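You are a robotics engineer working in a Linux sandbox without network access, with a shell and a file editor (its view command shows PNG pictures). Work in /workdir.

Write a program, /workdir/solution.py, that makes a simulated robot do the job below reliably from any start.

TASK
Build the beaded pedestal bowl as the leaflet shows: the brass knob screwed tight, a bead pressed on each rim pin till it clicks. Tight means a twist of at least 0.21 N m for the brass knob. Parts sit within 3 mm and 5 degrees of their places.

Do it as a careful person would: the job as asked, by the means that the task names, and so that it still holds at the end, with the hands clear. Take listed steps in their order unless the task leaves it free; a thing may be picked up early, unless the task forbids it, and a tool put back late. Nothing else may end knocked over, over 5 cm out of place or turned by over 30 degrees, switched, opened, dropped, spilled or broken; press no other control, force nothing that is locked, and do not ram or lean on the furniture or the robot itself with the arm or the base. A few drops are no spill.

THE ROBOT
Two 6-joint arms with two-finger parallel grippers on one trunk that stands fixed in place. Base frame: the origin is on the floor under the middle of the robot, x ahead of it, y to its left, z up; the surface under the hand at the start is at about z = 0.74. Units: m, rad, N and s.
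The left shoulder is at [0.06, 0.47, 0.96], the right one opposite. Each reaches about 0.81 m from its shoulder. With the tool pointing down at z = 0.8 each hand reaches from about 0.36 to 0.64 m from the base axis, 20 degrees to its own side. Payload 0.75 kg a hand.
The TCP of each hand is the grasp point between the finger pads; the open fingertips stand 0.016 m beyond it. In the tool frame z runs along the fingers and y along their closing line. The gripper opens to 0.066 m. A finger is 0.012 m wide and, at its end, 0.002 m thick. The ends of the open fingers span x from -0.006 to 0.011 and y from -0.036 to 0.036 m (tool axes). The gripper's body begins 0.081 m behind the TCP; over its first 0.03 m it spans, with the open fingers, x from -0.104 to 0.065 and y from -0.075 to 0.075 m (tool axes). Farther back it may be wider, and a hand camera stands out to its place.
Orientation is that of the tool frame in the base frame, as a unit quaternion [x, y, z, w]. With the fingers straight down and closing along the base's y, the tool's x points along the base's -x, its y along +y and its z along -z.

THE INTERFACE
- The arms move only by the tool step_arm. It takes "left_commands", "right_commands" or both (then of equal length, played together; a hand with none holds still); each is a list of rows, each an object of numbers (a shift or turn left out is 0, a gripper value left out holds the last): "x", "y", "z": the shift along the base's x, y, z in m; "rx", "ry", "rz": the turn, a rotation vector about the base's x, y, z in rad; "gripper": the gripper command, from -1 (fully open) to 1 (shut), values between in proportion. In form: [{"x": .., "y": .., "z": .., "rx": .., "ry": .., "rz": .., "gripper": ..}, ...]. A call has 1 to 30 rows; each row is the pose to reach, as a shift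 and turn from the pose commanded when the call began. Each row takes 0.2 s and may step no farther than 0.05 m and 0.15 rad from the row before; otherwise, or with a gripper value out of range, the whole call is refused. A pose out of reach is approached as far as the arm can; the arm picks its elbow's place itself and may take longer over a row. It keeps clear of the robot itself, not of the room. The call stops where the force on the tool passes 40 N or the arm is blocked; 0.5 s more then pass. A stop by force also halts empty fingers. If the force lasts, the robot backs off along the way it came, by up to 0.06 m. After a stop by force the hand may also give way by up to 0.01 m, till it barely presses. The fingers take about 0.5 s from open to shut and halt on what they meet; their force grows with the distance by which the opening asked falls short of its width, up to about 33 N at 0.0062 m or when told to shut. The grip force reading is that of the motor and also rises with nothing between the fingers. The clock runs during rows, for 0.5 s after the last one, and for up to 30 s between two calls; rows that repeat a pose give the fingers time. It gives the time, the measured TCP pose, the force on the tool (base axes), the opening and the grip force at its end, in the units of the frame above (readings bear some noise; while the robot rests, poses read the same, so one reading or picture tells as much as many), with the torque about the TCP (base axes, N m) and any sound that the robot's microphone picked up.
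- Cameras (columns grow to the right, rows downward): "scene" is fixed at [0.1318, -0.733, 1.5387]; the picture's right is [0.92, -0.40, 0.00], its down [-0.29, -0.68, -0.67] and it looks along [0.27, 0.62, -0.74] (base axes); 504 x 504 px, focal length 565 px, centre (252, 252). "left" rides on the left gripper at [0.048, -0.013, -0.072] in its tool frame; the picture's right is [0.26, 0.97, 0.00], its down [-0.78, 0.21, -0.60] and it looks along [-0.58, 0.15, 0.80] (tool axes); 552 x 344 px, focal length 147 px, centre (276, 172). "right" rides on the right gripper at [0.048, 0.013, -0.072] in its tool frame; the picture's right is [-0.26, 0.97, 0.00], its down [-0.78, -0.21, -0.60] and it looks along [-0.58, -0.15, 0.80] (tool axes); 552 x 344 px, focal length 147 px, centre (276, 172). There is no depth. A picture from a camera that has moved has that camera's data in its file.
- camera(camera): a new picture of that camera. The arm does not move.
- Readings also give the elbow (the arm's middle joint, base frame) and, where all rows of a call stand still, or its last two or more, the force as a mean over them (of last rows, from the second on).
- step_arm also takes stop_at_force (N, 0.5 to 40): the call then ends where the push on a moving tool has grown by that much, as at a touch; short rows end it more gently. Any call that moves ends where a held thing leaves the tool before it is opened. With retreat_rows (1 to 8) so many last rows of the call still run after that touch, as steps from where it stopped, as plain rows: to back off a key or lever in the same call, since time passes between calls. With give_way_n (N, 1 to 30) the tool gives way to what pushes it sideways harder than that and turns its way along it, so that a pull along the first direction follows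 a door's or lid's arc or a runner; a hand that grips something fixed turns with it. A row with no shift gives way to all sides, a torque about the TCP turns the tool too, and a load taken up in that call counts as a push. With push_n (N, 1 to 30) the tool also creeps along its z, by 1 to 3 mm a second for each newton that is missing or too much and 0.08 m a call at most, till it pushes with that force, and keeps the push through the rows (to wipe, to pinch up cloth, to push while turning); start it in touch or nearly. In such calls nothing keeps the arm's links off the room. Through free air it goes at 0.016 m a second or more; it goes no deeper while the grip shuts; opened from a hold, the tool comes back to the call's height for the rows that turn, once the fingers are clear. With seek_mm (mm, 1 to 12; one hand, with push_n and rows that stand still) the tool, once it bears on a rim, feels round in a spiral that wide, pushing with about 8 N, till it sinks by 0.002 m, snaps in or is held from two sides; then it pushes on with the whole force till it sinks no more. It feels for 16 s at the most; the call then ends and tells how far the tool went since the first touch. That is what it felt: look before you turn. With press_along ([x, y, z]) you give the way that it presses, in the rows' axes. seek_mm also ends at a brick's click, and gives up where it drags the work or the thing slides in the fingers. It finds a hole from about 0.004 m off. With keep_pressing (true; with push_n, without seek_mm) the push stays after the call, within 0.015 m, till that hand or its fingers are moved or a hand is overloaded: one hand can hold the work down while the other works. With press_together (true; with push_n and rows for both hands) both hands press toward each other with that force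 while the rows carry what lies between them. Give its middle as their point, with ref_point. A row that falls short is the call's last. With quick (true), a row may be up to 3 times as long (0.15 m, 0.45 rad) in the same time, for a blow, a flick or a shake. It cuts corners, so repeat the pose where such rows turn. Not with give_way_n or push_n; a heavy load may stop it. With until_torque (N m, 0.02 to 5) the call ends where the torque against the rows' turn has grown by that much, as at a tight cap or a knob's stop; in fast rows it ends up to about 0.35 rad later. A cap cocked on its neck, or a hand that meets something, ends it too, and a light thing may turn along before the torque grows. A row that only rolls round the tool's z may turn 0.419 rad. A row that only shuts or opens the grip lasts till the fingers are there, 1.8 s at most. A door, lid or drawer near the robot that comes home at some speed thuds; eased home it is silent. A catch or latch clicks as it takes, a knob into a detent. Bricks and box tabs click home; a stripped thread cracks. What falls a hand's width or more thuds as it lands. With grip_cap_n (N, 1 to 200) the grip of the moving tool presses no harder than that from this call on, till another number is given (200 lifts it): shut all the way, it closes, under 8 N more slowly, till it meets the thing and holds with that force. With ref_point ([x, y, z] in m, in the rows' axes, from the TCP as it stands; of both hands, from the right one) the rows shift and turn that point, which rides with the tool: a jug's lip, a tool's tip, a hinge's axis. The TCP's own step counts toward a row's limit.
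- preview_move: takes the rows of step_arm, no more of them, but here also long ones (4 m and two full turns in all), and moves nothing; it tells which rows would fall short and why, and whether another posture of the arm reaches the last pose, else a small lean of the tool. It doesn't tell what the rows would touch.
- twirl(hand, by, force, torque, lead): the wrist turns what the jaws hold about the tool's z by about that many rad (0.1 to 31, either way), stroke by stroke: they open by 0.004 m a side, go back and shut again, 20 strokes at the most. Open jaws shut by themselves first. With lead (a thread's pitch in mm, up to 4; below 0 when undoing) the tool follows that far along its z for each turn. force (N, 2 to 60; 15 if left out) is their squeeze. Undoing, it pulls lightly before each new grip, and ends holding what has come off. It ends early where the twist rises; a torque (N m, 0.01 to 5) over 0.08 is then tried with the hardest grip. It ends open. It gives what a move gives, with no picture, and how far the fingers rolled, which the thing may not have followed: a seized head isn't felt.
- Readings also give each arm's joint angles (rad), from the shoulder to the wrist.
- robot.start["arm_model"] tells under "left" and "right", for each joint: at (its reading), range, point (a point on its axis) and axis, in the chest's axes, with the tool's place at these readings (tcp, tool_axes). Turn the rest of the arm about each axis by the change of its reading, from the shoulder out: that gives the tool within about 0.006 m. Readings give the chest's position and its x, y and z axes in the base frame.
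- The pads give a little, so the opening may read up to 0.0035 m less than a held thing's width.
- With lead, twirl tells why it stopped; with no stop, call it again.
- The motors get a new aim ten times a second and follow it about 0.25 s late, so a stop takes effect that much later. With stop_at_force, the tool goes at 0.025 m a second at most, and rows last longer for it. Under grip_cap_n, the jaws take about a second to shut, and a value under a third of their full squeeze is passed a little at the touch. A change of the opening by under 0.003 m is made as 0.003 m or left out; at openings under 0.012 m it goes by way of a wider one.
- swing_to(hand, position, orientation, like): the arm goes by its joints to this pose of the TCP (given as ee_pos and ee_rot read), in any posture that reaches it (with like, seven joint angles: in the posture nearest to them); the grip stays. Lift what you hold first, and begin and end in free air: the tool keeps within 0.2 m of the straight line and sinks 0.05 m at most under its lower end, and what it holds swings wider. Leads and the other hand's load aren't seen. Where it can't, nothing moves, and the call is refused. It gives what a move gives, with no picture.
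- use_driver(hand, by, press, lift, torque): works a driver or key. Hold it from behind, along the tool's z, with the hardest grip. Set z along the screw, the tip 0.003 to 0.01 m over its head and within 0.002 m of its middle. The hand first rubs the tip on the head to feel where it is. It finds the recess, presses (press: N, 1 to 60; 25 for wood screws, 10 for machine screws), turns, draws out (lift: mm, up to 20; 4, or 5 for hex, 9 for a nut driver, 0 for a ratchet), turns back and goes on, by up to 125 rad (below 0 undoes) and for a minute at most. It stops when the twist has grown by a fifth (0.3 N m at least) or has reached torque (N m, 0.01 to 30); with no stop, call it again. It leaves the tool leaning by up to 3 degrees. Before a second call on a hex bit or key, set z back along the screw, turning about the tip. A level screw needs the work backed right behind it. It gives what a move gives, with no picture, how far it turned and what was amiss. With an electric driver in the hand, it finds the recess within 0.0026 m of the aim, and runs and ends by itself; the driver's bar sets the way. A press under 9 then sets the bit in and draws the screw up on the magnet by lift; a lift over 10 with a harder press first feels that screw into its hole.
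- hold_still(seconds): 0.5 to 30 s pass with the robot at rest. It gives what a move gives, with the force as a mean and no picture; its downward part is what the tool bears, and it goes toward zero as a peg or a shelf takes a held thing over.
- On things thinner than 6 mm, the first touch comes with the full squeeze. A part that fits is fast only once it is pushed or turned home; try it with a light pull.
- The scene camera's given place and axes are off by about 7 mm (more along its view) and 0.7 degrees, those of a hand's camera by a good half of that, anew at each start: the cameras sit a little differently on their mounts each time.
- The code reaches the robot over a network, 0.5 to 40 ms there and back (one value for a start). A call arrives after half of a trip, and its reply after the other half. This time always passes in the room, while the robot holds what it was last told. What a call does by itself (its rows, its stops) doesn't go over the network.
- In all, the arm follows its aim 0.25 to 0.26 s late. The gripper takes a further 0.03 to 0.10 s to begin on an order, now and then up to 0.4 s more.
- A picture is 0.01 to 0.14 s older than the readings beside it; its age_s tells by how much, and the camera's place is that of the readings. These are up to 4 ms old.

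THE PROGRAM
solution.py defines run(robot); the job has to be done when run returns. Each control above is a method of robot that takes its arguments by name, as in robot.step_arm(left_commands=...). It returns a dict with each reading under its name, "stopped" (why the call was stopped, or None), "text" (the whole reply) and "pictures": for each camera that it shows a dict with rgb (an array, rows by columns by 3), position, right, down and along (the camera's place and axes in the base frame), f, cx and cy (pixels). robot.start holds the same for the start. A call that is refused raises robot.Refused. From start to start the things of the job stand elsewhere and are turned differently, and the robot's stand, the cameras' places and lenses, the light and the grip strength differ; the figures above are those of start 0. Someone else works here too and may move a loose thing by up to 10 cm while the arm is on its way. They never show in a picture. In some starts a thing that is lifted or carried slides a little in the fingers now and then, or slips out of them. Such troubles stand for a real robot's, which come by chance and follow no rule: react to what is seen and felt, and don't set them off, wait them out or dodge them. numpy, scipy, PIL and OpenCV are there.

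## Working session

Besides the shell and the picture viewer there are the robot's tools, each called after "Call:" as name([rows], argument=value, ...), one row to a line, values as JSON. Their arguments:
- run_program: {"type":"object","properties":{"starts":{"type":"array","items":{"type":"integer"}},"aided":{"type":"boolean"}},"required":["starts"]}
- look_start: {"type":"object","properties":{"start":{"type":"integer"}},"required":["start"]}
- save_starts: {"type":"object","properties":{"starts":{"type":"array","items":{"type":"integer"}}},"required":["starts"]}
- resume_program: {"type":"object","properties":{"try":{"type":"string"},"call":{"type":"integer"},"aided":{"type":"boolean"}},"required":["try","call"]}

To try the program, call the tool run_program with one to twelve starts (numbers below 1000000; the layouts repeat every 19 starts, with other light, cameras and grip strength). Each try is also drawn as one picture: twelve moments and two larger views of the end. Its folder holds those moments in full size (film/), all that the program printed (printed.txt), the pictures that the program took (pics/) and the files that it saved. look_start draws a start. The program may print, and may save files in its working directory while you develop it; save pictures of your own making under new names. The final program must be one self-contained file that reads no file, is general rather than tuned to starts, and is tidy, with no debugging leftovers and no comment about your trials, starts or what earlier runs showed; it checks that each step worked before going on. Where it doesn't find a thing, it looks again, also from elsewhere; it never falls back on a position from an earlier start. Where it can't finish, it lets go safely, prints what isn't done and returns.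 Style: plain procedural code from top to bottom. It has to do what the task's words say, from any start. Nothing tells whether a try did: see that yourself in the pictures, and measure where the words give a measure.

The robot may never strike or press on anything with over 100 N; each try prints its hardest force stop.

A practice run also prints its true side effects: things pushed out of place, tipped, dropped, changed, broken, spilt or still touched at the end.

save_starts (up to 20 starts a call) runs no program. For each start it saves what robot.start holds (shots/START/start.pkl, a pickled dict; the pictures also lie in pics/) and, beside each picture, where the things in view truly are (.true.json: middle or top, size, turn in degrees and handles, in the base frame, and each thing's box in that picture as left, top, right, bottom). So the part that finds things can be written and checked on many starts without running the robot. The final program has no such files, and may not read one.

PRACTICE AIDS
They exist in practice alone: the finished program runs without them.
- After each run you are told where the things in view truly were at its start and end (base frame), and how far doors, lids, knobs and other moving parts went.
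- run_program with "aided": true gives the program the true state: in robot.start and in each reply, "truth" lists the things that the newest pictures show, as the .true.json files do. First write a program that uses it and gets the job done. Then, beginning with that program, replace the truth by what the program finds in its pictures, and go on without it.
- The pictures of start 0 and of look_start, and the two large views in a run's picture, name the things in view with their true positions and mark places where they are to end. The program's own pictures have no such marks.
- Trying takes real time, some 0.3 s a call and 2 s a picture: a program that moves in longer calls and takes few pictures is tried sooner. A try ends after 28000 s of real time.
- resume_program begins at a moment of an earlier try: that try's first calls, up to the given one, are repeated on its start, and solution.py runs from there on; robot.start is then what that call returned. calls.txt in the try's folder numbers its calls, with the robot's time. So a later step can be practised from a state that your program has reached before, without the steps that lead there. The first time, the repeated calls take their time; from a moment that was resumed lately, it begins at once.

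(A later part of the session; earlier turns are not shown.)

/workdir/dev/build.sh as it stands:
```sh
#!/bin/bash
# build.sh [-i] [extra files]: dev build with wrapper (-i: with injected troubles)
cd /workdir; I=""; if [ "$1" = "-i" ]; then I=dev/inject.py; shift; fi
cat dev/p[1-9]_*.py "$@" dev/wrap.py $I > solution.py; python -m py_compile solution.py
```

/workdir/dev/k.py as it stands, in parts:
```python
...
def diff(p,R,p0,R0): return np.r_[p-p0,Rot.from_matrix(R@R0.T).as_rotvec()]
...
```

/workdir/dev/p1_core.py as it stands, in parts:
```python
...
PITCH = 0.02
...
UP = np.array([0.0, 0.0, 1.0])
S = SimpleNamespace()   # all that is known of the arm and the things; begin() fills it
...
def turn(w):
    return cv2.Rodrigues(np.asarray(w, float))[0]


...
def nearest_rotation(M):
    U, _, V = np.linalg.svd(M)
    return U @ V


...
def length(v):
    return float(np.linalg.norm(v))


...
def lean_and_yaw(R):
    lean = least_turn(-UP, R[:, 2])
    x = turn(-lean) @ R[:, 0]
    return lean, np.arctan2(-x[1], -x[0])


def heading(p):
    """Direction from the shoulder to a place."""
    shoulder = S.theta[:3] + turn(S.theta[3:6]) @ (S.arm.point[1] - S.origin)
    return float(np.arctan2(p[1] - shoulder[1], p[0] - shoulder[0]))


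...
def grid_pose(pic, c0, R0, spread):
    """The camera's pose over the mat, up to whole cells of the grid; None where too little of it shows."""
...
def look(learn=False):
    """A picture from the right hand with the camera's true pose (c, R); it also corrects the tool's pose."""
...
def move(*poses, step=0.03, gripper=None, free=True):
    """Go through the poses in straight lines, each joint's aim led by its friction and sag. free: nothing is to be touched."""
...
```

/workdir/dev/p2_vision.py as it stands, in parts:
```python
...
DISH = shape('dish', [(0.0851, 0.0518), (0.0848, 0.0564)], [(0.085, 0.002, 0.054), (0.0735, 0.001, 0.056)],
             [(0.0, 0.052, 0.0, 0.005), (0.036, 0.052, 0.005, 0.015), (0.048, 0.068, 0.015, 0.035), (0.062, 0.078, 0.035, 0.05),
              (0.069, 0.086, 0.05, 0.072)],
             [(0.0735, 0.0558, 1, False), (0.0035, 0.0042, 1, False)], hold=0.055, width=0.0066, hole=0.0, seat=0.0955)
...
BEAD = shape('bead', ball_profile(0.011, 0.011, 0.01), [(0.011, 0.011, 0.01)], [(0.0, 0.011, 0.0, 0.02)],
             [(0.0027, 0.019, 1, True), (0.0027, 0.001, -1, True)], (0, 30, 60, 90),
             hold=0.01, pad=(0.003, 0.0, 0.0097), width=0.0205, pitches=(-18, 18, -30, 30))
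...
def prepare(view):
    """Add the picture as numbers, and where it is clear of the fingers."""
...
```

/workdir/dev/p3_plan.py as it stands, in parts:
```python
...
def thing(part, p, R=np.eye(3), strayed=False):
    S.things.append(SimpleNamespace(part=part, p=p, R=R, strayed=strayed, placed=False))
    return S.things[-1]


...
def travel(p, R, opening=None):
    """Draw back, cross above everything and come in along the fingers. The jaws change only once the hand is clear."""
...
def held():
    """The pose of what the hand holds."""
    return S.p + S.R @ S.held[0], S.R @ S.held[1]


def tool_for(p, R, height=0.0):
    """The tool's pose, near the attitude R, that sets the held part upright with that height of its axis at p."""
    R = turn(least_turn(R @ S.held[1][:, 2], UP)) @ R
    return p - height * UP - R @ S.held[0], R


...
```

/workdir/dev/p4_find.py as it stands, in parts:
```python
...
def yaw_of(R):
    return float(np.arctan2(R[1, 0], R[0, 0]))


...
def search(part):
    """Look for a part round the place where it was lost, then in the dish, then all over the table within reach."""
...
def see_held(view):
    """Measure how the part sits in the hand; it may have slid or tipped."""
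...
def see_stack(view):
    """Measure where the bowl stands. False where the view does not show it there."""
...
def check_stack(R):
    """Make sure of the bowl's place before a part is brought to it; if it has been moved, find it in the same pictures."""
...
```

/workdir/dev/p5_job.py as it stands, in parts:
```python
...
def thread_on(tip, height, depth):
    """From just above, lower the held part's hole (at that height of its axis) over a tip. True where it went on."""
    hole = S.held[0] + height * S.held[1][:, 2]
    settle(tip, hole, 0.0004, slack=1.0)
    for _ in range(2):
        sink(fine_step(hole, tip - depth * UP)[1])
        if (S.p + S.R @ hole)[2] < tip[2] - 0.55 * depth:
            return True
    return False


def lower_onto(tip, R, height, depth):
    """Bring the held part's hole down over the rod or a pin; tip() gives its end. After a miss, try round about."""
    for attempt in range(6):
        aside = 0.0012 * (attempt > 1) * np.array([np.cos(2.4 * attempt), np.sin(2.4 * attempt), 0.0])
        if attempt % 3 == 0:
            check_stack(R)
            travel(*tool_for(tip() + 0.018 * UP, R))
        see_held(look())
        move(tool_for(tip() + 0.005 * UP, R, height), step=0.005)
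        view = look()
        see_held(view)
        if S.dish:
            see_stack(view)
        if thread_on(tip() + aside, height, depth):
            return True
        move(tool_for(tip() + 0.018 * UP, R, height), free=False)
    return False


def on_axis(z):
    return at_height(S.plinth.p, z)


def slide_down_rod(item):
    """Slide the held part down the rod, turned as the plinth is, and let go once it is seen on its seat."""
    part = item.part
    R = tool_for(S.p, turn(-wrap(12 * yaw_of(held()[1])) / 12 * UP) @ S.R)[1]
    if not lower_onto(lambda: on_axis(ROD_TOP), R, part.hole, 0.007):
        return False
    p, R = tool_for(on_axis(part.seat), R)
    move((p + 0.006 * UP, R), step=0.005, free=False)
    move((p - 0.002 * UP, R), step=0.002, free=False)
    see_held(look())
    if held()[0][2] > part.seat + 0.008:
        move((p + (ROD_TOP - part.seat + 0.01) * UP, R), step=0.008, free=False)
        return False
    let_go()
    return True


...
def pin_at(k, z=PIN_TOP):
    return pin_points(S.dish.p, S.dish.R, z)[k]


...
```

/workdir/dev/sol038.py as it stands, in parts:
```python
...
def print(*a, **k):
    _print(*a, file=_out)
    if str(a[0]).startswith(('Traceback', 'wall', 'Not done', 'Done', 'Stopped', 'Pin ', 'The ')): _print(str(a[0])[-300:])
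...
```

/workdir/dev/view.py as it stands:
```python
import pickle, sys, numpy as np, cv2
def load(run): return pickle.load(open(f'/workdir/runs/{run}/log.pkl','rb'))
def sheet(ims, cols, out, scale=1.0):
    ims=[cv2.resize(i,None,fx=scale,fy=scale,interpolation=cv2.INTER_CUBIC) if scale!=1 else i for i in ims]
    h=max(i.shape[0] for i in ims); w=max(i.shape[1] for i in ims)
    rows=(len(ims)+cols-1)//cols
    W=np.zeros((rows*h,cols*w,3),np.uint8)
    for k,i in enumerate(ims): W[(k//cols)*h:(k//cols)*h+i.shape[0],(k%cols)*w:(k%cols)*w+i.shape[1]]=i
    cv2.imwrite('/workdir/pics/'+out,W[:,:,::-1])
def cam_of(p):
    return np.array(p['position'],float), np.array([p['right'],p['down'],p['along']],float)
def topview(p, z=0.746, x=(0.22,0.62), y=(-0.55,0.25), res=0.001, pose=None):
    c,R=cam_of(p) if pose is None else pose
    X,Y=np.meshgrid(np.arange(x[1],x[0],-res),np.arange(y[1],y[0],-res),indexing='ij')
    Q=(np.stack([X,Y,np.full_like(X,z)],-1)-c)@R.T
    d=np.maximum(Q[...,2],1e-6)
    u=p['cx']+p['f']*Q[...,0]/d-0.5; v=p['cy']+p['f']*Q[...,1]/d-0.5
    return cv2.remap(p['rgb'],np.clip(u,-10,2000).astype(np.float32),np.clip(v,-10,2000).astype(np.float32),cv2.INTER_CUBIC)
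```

```bash
cd /workdir/dev; cat > t39.py <<'E'
from rp import *
import json
from PIL import Image
seat=np.array([0.048,0.013,-0.072]),nearest_rotation(np.array([[-0.26,0.97,0],[-0.78,-0.21,-0.6],[-0.58,-0.15,0.8]]).T)
def view_of(run,k,width,org,yaw=0.0):
    j=json.load(open('/workdir/runs/%s/pics/%03d_right.json'%(run,k))); j['rgb']=np.array(Image.open('/workdir/runs/%s/pics/%03d_right.png'%(run,k)).convert('RGB'))
    c0=np.array(j['position'])-org; R0=turn(yaw*UP)@nearest_rotation(np.array([j['right'],j['down'],j['along']]).T)
    fix=grid_pose(j,c0,R0,(0.008,0.08)); fix.c[:2]-=PITCH*np.round((fix.c-c0)[:2]/PITCH)
    R=fix.R@seat[1].T; p=fix.c-R@seat[0]; S.p,S.R=p,R
    return prepare(SimpleNamespace(rgb=j['rgb'],f=j['f'],cx=j['cx'],cy=j['cy'],c=fix.c,R=fix.R,tool=(p,R),width=width))
if __name__=='__main__':
    run='042_start205'; org=np.array([0.405,-0.155,0.749])
    S.carried=SimpleNamespace(part=BEAD); S.things=[]; S.beads={}; S.plinth=None
    S.dish=thing(DISH,np.array([0.047,-0.001,0.0955])); S.dish.placed=True
    for k in (312,315,317,319,329,331):
        v=view_of(run,k,0.0205,org,0.03)
        if k==312: S.held=(np.array(BEAD.pad)-BEAD.hold*S.R.T@UP,S.R.T)
        see_held(v); p,R=held()
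        print(k,'tcp',np.round(S.p*1000,1),'lean',np.round(np.degrees(lean_and_yaw(S.R)[0][:2]),1),'held',np.round(S.held[0]*1000,1),'bead',np.round(p*1000,1),'tilt',np.round(np.degrees(R[:2,2]),1))
        if k in (315,319,331):
            ok=see_stack(v); print('    stack',ok,np.round(S.dish.p*1000,1),np.round(np.degrees(yaw_of(S.dish.R)),1),'pin3',np.round(pin_at(3)*1000,1))
E
python t39.py
```

```text
312 tcp [ -18.3 -296.7   49.5] lean [11.2 14.1] held [-3.2  0.5 17.6] bead [ -19.9 -295.    31.8] tilt [0.3 0.6]
315 tcp [ 92.5 -37.7 222.2] lean [18.1  2.1] held [-3.2  0.5 17.6] bead [ 92.6 -35.2 204.5] tilt [ 0.5 -0.2]
    stack True [51.   0.5 95.5] -1.3 pin3 [ 52.7  79.5 166.5]
317 tcp [ 52.2  76.7 200. ] lean [18.2  2.2] held [-3.3  0.4 17.5] bead [ 52.2  79.1 182.4] tilt [0.8 0. ]
319 tcp [ 52.   75.9 188.1] lean [18.3  1.8] held [-3.2  0.5 17.5] bead [ 52.2  78.4 170.5] tilt [ 0.4 -0.1]
    stack False [51.   0.5 95.5] -1.3 pin3 [ 52.7  79.5 166.5]
329 tcp [ 47.   74.9 195.9] lean [18.   2.1] held [-4.8  0.5 16.1] bead [ 47.3  75.3 179.2] tilt [-0.3 11.2]
331 tcp [ 50.2  73.1 185.6] lean [29.2  2.9] held [-4.2  0.5 16. ] bead [ 50.2  77.4 169.6] tilt [ 1.  -2.3]
    stack False [51.   0.5 95.5] -1.3 pin3 [ 52.7  79.5 166.5]
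```

```bash
cd /workdir; for s in 204 209 210 207 208; do echo == $s; grep camera runs/042_start$s/calls.txt | awk '{printf "%s ", $1}' | cut -c1-700; echo; done
```

```text
== 204
3 5 7 9 11 13 15 17 19 21 23 25 27 29 32 35 37 39 47 51 53 58 61 63 65 71 75 77 84 87 89 91 99 104 106 112 115 117 119 230 232 236 239 241 243 252 263 265 270 273 275 277 288 300 302 309 312 314 316 324 335 337 341 344 346 348 356 368 370 375 378 380 382 390 399 401 406 410 412 414 421 431 433 443 446 448 450 464 476 478 484 487 489 491 500 512 514 519 522 524 526 534 545 547 552 555 557 559 567 577 579 585 589 591 593 601 611 614 617 620 622 624 626 629 632 635 639 642 646 649 651 654 657 660 663 666 669 672 676 679 681 684 687 690 692 697 700 702 704 713 

== 209
3 5 7 9 11 13 15 17 19 21 23 25 27 29 35 38 40 42 48 52 54 57 60 62 64 71 75 77 83 86 88 90 102 107 109 115 118 120 122 255 257 262 266 268 270 282 292 294 300 303 305 307 319 327 329 334 337 339 341 353 362 364 369 372 374 376 383 393 395 403 406 408 410 419 429 431 434 438 440 442 451 462 464 471 474 476 478 491 502 504 511 514 516 518 526 537 539 546 549 551 553 558 569 571 577 580 582 584 594 603 605 610 613 615 617 623 633 635 640 643 645 647 660 

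== 210
3 5 7 9 11 13 15 17 19 21 23 25 27 29 32 35 37 39 48 51 57 59 62 64 67 70 72 74 80 83 85 87 95 99 101 107 110 112 114 121 125 127 135 138 140 142 148 153 155 161 164 166 168 302 304 309 312 314 316 322 332 334 338 341 343 345 354 365 367 373 376 378 380 387 399 401 408 411 413 415 425 432 434 437 440 442 444 456 466 468 474 478 480 482 489 496 498 508 511 513 515 528 539 541 546 549 551 553 566 576 578 588 591 593 595 603 612 614 619 622 624 626 638 646 648 655 658 660 662 672 681 683 690 693 695 697 707 

== 207
3 5 7 9 11 13 15 17 19 21 23 25 27 29 34 37 39 41 48 52 55 58 61 65 69 72 75 77 87 90 92 94 102 106 108 113 116 118 120 126 131 133 138 141 143 145 250 252 257 260 262 264 274 282 284 289 292 294 296 304 314 316 321 324 326 328 338 349 351 357 360 362 364 371 378 380 386 389 391 393 400 409 411 417 421 423 425 434 445 447 455 458 460 462 470 480 482 492 495 497 499 511 524 526 534 537 539 541 550 563 565 574 577 579 581 589 596 598 605 608 610 612 624 634 636 642 645 647 649 658 

== 208
3 5 7 9 11 13 15 17 19 21 23 25 27 29 35 38 40 42 48 52 55 58 61 65 68 71 74 76 82 85 87 89 97 101 103 108 111 113 115 124 129 131 138 141 143 145 251 253 262 265 267 269 279 286 288 296 299 301 303 311 320 322 328 331 333 335 344 357 359 366 369 371 373 380 386 388 391 394 396 398 405 415 417 423 427 429 431 441 451 453 463 466 468 470 481 493 495 501 504 506 508 518 527 529 539 542 544 546 556 567 569 576 579 581 583 591 599 601 607 610 612 614 624 632 634 639 642 644 646 654 
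```

View /workdir/runs/042_start204/film.png

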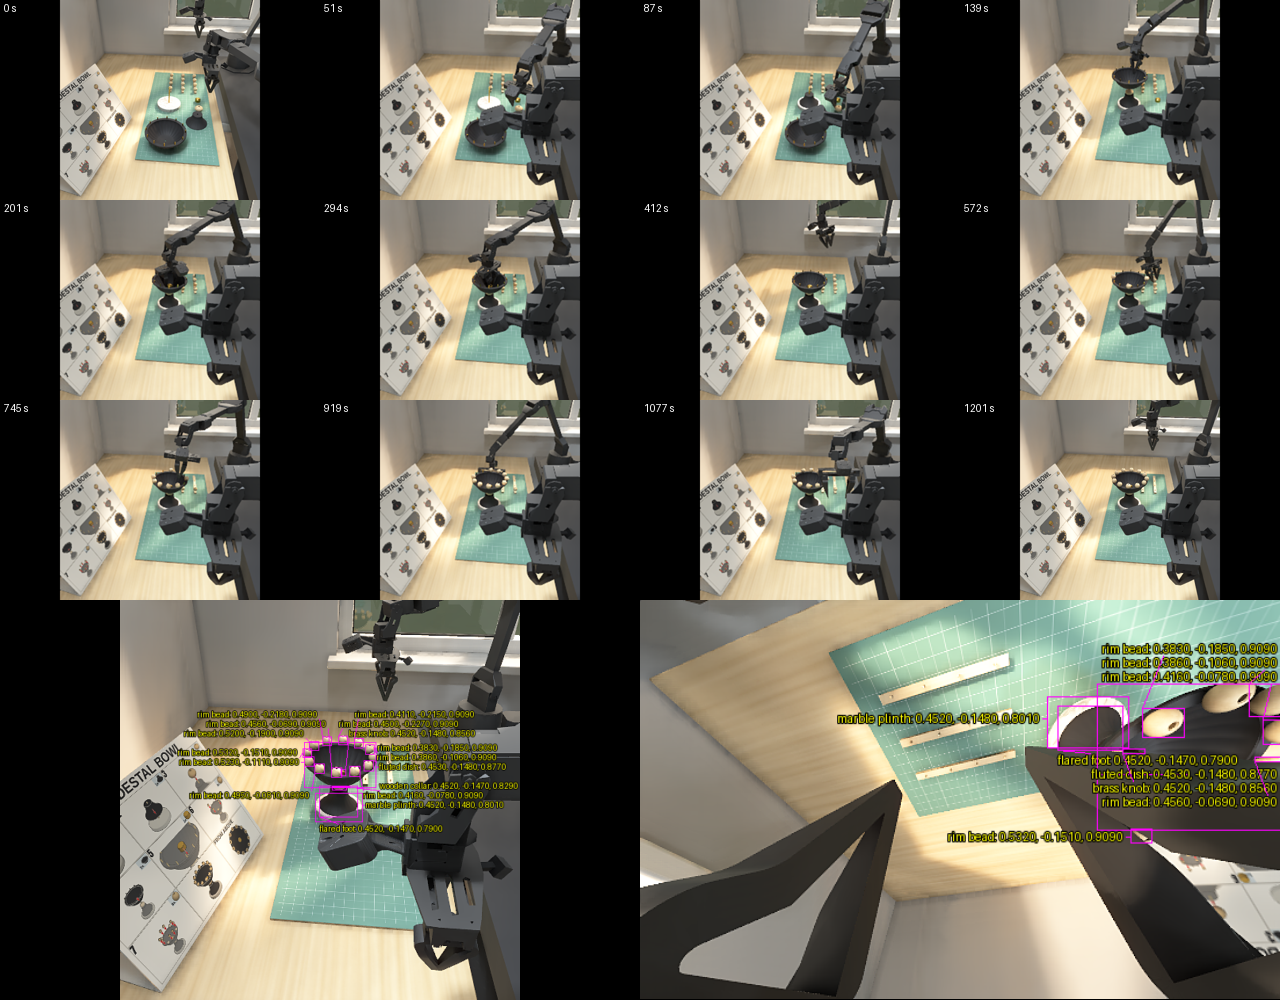

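View /workdir/runs/042_start210/film.png

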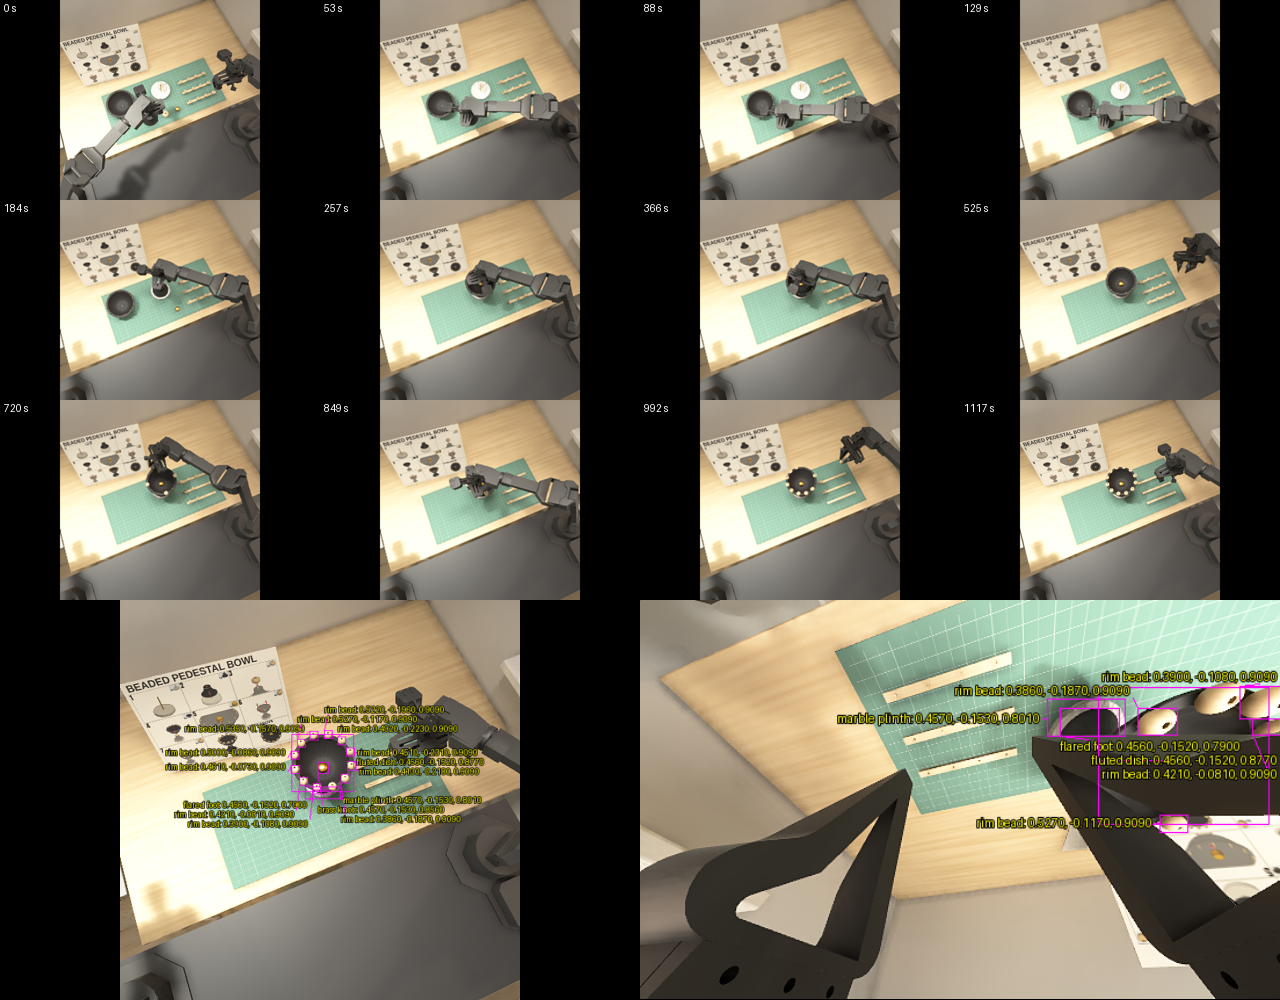

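```bash
cd /workdir/dev; cat > t40.py <<'E'
import glob,re,pickle,numpy as np
np.set_printoptions(suppress=True,precision=1,linewidth=220)
D={}
for d in sorted(glob.glob('/workdir/runs/038_*')+glob.glob('/workdir/runs/041_*')+glob.glob('/workdir/runs/039_*')):
    L=pickle.load(open(d+'/log.pkl','rb')); last=None
    for l in open(d+'/trace.txt'):
        if l.startswith('thread_on True'): last=int(l.split('#')[-1]); hole=np.array(re.search(r'hole \[(.*?)\]',l).group(1).split(),float)
        if l.startswith('slide_down_rod') and last:
            part=l.split()[2]; r=[L[last+i]['reply'] for i in range(3)]
            if 'right_ee_pos' not in r[2]: continue
            P=np.array([x['right_ee_pos'] for x in r])*1000; h=r[0]['right_joint angles'][0]; M=np.array([[np.cos(h),np.sin(h),0],[-np.sin(h),np.cos(h),0],[0,0,1]])
            from scipy.spatial.transform import Rotation as Ro
            Rs=[Ro.from_quat(x['right_ee_rot']) for x in r]
            tl=[np.degrees(M@(Rs[i]*Rs[0].inv()).as_rotvec())[1] for i in (1,2)]
            row=np.r_[(M@hole)[:2],M@(P[1]-P[0]),M@(P[2]-P[0]),tl,M@r[1]['right_force'],M@r[2]['right_force']]
            D.setdefault(part,[]).append(row)
            if 'False' in l or row[12]>8: print(d[-12:],part,l.split()[1],row)
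            last=None
    del L
for k,v in D.items():
    v=np.array(v); print(k,len(v)); print('  mean',v.mean(0)); print('  sd  ',v.std(0))
E
python t40.py
```

```text
/039_start33 foot True [ -0.    0.1   3.5   0.6 -13.2   2.9   1.4 -39.7  -1.8  -1.5 -11.3   0.3  25.5   0.3  -0.5   2.5]
041_start100 foot True [ -0.2   0.2   4.4   0.5 -10.1   2.4   0.9 -37.4  -1.6  -0.8 -10.1   0.3  28.   -1.9   0.4   1.3]
041_start101 foot False [ -0.8  -0.2   4.7   0.5  -9.7   3.1   0.5 -22.6  -1.9  -1.8 -16.5  -0.2  31.6   4.5   0.   -5.6]
041_start101 collar False [  0.   -0.3   3.9   0.3 -20.2   3.6  -0.1 -27.7  -1.7  -2.   -2.8  -0.3   5.   -2.5  -0.    5.5]
foot 33
  mean [ -0.3  -0.    1.1   0.2 -29.4   1.2   0.2 -38.6  -0.6  -0.6   0.5  -0.    4.8   1.3  -0.    3.6]
  sd   [0.4 0.2 1.1 0.4 5.9 0.7 0.6 3.  0.5 0.5 4.4 0.5 7.5 2.1 0.5 2.7]
collar 32
  mean [ -0.4  -0.    1.   -0.  -26.4   0.9  -0.1 -34.1  -0.6  -0.7   0.8   0.    2.8   0.2  -0.    4.7]
  sd   [0.3 0.3 0.8 0.3 2.8 0.8 0.4 2.8 0.4 0.5 1.8 0.6 0.9 2.2 0.4 2. ]
dish 31
  mean [-0.6  0.4  1.  -0.3 -2.1  1.2 -0.3 -8.  -1.3 -1.7  0.1 -0.1  1.   0.7 -0.1  1.8]
  sd   [0.4 0.4 0.6 0.6 1.3 0.6 0.6 1.8 0.4 0.5 2.4 0.6 0.9 0.9 0.6 1. ]
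```

```bash
cd /workdir; for r in 038_start18 041_start103 041_start100 041_start106; do echo == $r; grep -E "^(stroke|tighten)" runs/$r/trace.txt | cut -c1-200 | tail -7; done; grep -il crack runs/0[34]*/trace.txt
```

```text
== 038_start18
stroke False q6 2.40 T [0.02, -0.04, 0.05] tcp [ 50.1  -0.9 124.7] w 26.9 F [2.5, 2.1, 10.1]  #169
stroke False q6 2.40 T [0.06, -0.05, 0.05] tcp [ 50.   -1.6 123.8] w 27.1 F [2.9, 3.3, 11.1]  #178
stroke False q6 2.40 T [-0.22, 0.21, 0.07] tcp [ 50.2  -1.2 121.9] w 27.1 F [4.2, 4.6, 13.1]  #189
stroke False q6 2.40 T [-0.17, 0.21, 0.04] tcp [ 50.1  -1.4 121.3] w 27.0 F [5.5, 2.5, 12.3]  #203
stroke False q6 2.40 T [-0.19, 0.21, 0.09] tcp [ 50.2  -1.  122.2] w 26.9 F [5.9, 4.9, 11.0]  #215
stroke True q6 1.66 T [0.06, -0.21, -0.2] tcp [ 50.3  -0.7 120.3] w 26.9 F [-3.3, -2.4, 0.7] STOP #224
tighten 0.38 [0.0, 0.15, 0.19, 0.26, 0.36, 0.39] tcp [ 47.7   0.1 121.9] w 27.0 F [0.7, 0.3, 7.2]  #241
== 041_start103
stroke False q6 2.40 T [-0.14, 0.21, 0.0] tcp [ 49.8  -1.5 123.5] w 26.6 F [4.2, 3.5, 12.2]  #170
stroke False q6 2.39 T [0.12, -0.09, 0.04] tcp [ 50.1  -1.1 124.2] w 26.6 F [3.6, 3.8, 9.9]  #179
stroke False q6 2.40 T [-0.11, 0.25, 0.01] tcp [ 49.8  -1.1 123.8] w 27.0 F [5.6, 5.0, 10.3]  #188
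stroke False q6 2.40 T [-0.12, 0.16, -0.01] tcp [ 49.8  -0.9 121.3] w 26.6 F [5.3, 5.2, 11.0]  #203
stroke False q6 2.40 T [0.15, -0.29, 0.08] tcp [ 49.7  -0.7 121.8] w 27.0 F [0.2, 1.7, 6.1]  #214
stroke True q6 1.87 T [-0.02, -0.14, -0.25] tcp [ 49.2  -0.  120.7] w 26.6 F [-1.9, -1.0, -0.2] STOP #224
tighten 0.37 [0.0, 0.12, 0.31, 0.38, 0.36] tcp [ 48.6   0.4 121.7] w 27.0 F [3.0, 2.0, 10.4]  #241
== 041_start100
stroke False q6 2.39 T [-0.11, 0.15, 0.04] tcp [ 50.6   0.1 122.6] w 26.8 F [5.4, 4.4, 11.7]  #183
stroke False q6 2.39 T [0.09, 0.0, 0.07] tcp [ 50.9  -0.2 121.6] w 26.8 F [0.9, 1.2, 11.0]  #193
stroke False q6 2.39 T [0.01, 0.06, 0.05] tcp [ 50.9   0.1 120.5] w 26.8 F [1.8, 2.2, 12.1]  #202
stroke True q6 1.67 T [0.08, -0.24, -0.09] tcp [ 51.7  -0.5 119.7] w 26.8 F [-4.5, -3.8, -0.2] STOP #215
tighten 0.26 [0.06, 0.08, 0.17, 0.17, 0.2, 0.22, 0.15, 0.17, 0.12, 0.19, 0.14, 0.19, 0.22, 0.29] tcp [ 47.    3.1 120. ] w 27.1 F [2.8, 2.2, 6.3]  #242
stroke True q6 -1.86 T [-0.04, -0.08, -0.15] tcp [ 47.2   3.7 118.8] w 27.1 F [0.5, 2.3, 2.7] STOP #244
tighten 0.29 [0.14, 0.09, 0.12, 0.2, 0.2, 0.28, 0.22, 0.17, 0.17, 0.17, 0.15, 0.14, 0.23, 0.27] tcp [ 47.1   2.8 118.9] w 26.8 F [3.2, 2.8, 6.0]  #265
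== 041_start106
stroke False q6 2.40 T [-0.12, 0.27, 0.05] tcp [ 50.5  -0.2 124.2] w 26.6 F [6.0, 4.6, 10.4]  #164
stroke False q6 2.39 T [-0.07, 0.15, 0.07] tcp [ 50.1  -0.9 123.5] w 26.9 F [3.6, 4.3, 8.8]  #178
stroke False q6 2.40 T [0.02, 0.03, 0.04] tcp [ 50.6  -0.5 121.9] w 26.6 F [2.8, 2.7, 9.6]  #189
stroke False q6 2.40 T [0.19, -0.22, 0.06] tcp [ 50.6  -0.6 121.8] w 26.6 F [-1.6, -1.5, 9.0]  #204
stroke False q6 2.40 T [-0.12, 0.21, 0.03] tcp [ 50.6  -0.9 120.6] w 26.9 F [4.0, 3.6, 11.7]  #217
stroke True q6 1.60 T [0.11, -0.25, -0.16] tcp [ 52.   -1.2 119.9] w 26.9 F [-5.1, -4.1, -0.4] STOP #231
tighten 0.39 [0.1, 0.15, 0.22, 0.29, 0.43, 0.22, 0.3, 0.23, 0.17, 0.11, 0.17, 0.21, 0.31, 0.35] tcp [ 44.9   3.  120.9] w 26.9 F [4.2, 4.5, 6.5]  #254
```

```bash
cd /workdir; for r in runs/038_* runs/041_*; do echo "$(basename $r) $(grep 'plan_grip knob' $r/trace.txt | awk '{print $(NF-1)}' | tr '\n' ' ') strokes $(grep -c '^stroke' $r/trace.txt) $(grep -A1 -B0 'thread_on' $r/trace.txt | grep -B1 '^stroke' | head -1 | cut -c1-45) $(grep '^stroke True' $r/trace.txt | head -1 | cut -c1-20) $(grep '^tighten' $r/trace.txt | cut -c1-12 | tr '\n' ' ')"; done
```

```text
038_start18 168 -167  strokes 8 thread_on True hole [-1.2 -0.3 -5.3] tcp [ 48 stroke True q6 1.66  tighten 0.38 
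038_start19 169  strokes 8 thread_on True hole [ 0.1 -0.1 -5.5] tcp [ 48 stroke True q6 1.66  tighten 0.35 
038_start20 168  strokes 8 thread_on True hole [-0.6 -0.1 -5.3] tcp [ 48 stroke True q6 1.75  tighten 0.33 
038_start21 167  strokes 8 thread_on True hole [-1.  -0.2 -5.3] tcp [ 48 stroke True q6 1.67  tighten 0.33 
038_start22 168  strokes 8 thread_on True hole [-0.9  0.3 -5.2] tcp [ 48 stroke True q6 1.67  tighten 0.33 
038_start23 165  strokes 8 thread_on True hole [-0.8 -0.1 -5.2] tcp [ 47 stroke True q6 1.69  tighten 0.34 
038_start24 169  strokes 8 thread_on True hole [-0.5 -0.6 -4.2] tcp [ 48 stroke True q6 1.68  tighten 0.33 
038_start25 169  strokes 8 thread_on True hole [-1.3 -0.4 -4.4] tcp [ 48 stroke True q6 1.71  tighten 0.32 
038_start26 169  strokes 8 thread_on True hole [-0.1 -0.9 -5.8] tcp [ 48 stroke True q6 1.78  tighten 0.33 
038_start27 163  strokes 8 thread_on True hole [-0.1 -0.7 -5.3] tcp [ 48 stroke True q6 1.67  tighten 0.32 
038_start28 169  strokes 8 thread_on True hole [-1.1 -0.  -5.5] tcp [ 48 stroke True q6 1.59  tighten 0.34 
038_start29 168  strokes 8 thread_on True hole [-0.  -0.2 -5.5] tcp [ 48 stroke True q6 1.65  tighten 0.36 
041_start100 169  strokes 9 thread_on True hole [-1.1  0.3 -5.2] tcp [ 48 stroke True q6 1.67  tighten 0.26 tighten 0.29 
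041_start101 169  strokes 8 thread_on True hole [-0.5 -0.9 -5.4] tcp [ 49 stroke True q6 1.78  tighten 0.32 
041_start102 169  strokes 8 thread_on True hole [-0.5  0.2 -5.1] tcp [ 48 stroke True q6 1.72  tighten 0.31 
041_start103 178  strokes 8 thread_on True hole [-1.2  0.1 -3.9] tcp [ 48 stroke True q6 1.87  tighten 0.37 
041_start104 169  strokes 8 thread_on True hole [-0.4 -0.2 -5.3] tcp [ 48 stroke True q6 1.67  tighten 0.33 
041_start105 168  strokes 8 thread_on True hole [-0.8 -0.3 -4.5] tcp [ 48 stroke True q6 1.66  tighten 0.34 
041_start106 168  strokes 8 thread_on True hole [-0.8  0.1 -5.5] tcp [ 48 stroke True q6 1.60  tighten 0.39 
041_start107 168  strokes 8 thread_on True hole [-0.9 -0.2 -5.6] tcp [ 47 stroke True q6 1.66  tighten 0.40 
041_start108 170  strokes 8 thread_on True hole [-0.7  0.4 -5.2] tcp [ 47 stroke True q6 1.77  tighten 0.33 
041_start109 168  strokes 8 thread_on True hole [-1.4 -0.2 -5. ] tcp [ 48 stroke True q6 1.63  tighten 0.36 
041_start110 168  strokes 8 thread_on True hole [-0.5  0.  -5.6] tcp [ 47 stroke True q6 1.68  tighten 0.38 
041_start111 167  strokes 8 thread_on True hole [-0.7  0.1 -5.4] tcp [ 48 stroke True q6 1.70  tighten 0.35 
```

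```bash
cd /workdir; python - <<'E'
import json,glob,numpy as np
for s in range(200,212):
    out=[]
    for f in sorted(glob.glob('runs/042_start%d/pics/*_right.json'%s)):
        j=json.load(open(f)); R=np.array([j['right'],j['down'],j['along']]).T@np.linalg.inv(np.array([[-0.26,0.97,0],[-0.78,-0.21,-0.6],[-0.58,-0.15,0.8]]).T)
        p=np.array(j['position'])-R@[0.048,0.013,-0.072]
        out.append((p,np.degrees(np.arctan2(-R[1,0],-R[0,0])),R[2,2],f[-13:-11]))
    calls=[int(l.split()[0]) for l in open('runs/042_start%d/calls.txt'%s) if 'camera' in l]
    g=int(np.argmax(np.diff(calls)))+1
    print(s,'knob calls',np.diff(calls).max(),[(np.round(p*1000).astype(int).tolist(),round(y)) for p,y,z,n in (out[g-4],out[g])])
E
```

```text
200 knob calls 102 [([302, -198, 768], 165), ([451, -149, 883], 176)]
201 knob calls 106 [([302, -197, 766], 171), ([451, -147, 883], -179)]
202 knob calls 107 [([302, -193, 770], 163), ([451, -148, 885], 173)]
203 knob calls 112 [([299, -190, 764], 170), ([450, -143, 882], 177)]
204 knob calls 111 [([303, -196, 765], 177), ([456, -147, 881], -175)]
205 knob calls 103 [([302, -200, 765], 167), ([453, -149, 883], 175)]
206 knob calls 118 [([305, -206, 765], 166), ([455, -157, 882], 175)]
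207 knob calls 105 [([304, -195, 767], 168), ([454, -149, 884], 176)]
208 knob calls 106 [([300, -197, 769], 166), ([453, -148, 885], 176)]
209 knob calls 133 [([303, -192, 767], 171), ([453, -146, 883], 179)]
210 knob calls 134 [([303, -198, 764], 174), ([458, -145, 882], -180)]
211 knob calls 109 [([305, -204, 764], 174), ([455, -152, 882], -178)]
```

```bash
cd /workdir/dev; mkdir -p bak042; cp p[1-5]_*.py bak042/; python - <<'E'
def sub(f,pairs):
    s=open(f).read()
    for a,b in pairs:
        assert s.count(a)==1,(f,a)
        s=s.replace(a,b)
    open(f,'w').write(s)
sub('p5_job.py',[
('''over a tip. True where it went on."""''','''over a tip. True where it is seen to be on."""'''),
('''        if (S.p + S.R @ hole)[2] < tip[2] - 0.55 * depth:
            return True
    return False
''','''        if (S.p + S.R @ hole)[2] < tip[2] - 0.55 * depth:
            break
    see_held(look())
    p, R = held()
    off = p + height * R[:, 2] - tip
    return length(off[:2]) < 0.004 and off[2] < -0.5 * depth
'''),
('''        if attempt % 3 == 0:
            check_stack(R)
            travel(*tool_for(tip() + 0.018 * UP, R))
''','''        check_stack(R)
        travel(*tool_for(tip() + 0.018 * UP, R))
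'''),
('''    p, R = tool_for(on_axis(part.seat), R)
    move((p + 0.006 * UP, R), step=0.005, free=False)
''','''    inward = -0.0013 * turn(heading(S.p) * UP)[:, 0]   # friction on the rod bends the arm outward, which would wedge the part
    p, R = tool_for(on_axis(part.seat) + inward, R)
    move((S.p + inward - 0.002 * UP, S.R), (p + 0.006 * UP, R), step=0.005, free=False)
''')])
E
sed -n '/^def thread_on/,/^def stack/p' p5_job.py
```

```text
def thread_on(tip, height, depth):
    """From just above, lower the held part's hole (at that height of its axis) over a tip. True where it is seen to be on."""
    hole = S.held[0] + height * S.held[1][:, 2]
    settle(tip, hole, 0.0004, slack=1.0)
    for _ in range(2):
        sink(fine_step(hole, tip - depth * UP)[1])
        if (S.p + S.R @ hole)[2] < tip[2] - 0.55 * depth:
            break
    see_held(look())
    p, R = held()
    off = p + height * R[:, 2] - tip
    return length(off[:2]) < 0.004 and off[2] < -0.5 * depth


def lower_onto(tip, R, height, depth):
    """Bring the held part's hole down over the rod or a pin; tip() gives its end. After a miss, try round about."""
    for attempt in range(6):
        aside = 0.0012 * (attempt > 1) * np.array([np.cos(2.4 * attempt), np.sin(2.4 * attempt), 0.0])
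        check_stack(R)
        travel(*tool_for(tip() + 0.018 * UP, R))
        see_held(look())
        move(tool_for(tip() + 0.005 * UP, R, height), step=0.005)
        view = look()
        see_held(view)
        if S.dish:
            see_stack(view)
        if thread_on(tip() + aside, height, depth):
            return True
        move(tool_for(tip() + 0.018 * UP, R, height), free=False)
    return False


def on_axis(z):
    return at_height(S.plinth.p, z)


def slide_down_rod(item):
    """Slide the held part down the rod, turned as the plinth is, and let go once it is seen on its seat."""
    part = item.part
    R = tool_for(S.p, turn(-wrap(12 * yaw_of(held()[1])) / 12 * UP) @ S.R)[1]
    if not lower_onto(lambda: on_axis(ROD_TOP), R, part.hole, 0.007):
        return False
    inward = -0.0013 * turn(heading(S.p) * UP)[:, 0]   # friction on the rod bends the arm outward, which would wedge the part
    p, R = tool_for(on_axis(part.seat) + inward, R)
    move((S.p + inward - 0.002 * UP, S.R), (p + 0.006 * UP, R), step=0.005, free=False)
    move((p - 0.002 * UP, R), step=0.002, free=False)
    see_held(look())
    if held()[0][2] > part.seat + 0.008:
        move((p + (ROD_TOP - part.seat + 0.01) * UP, R), step=0.008, free=False)
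        return False
    let_go()
    return True


def stack(part):
```

```bash
cd /workdir/dev; python - <<'E'
s=open('p5_job.py').read()
a='''            break
    see_held(look())
    p, R = held()
    off = p + height * R[:, 2] - tip
    return length(off[:2]) < 0.004 and off[2] < -0.5 * depth
'''
b='''            see_held(look())
            p, R = held()
            off = p + height * R[:, 2] - tip
            return length(off[:2]) < 0.004 and off[2] < -0.35 * depth
    return False
'''
assert s.count(a)==1
open('p5_job.py','w').write(s.replace(a,b))
E
cd ..; dev/build.sh
```

```text
(no output)
```

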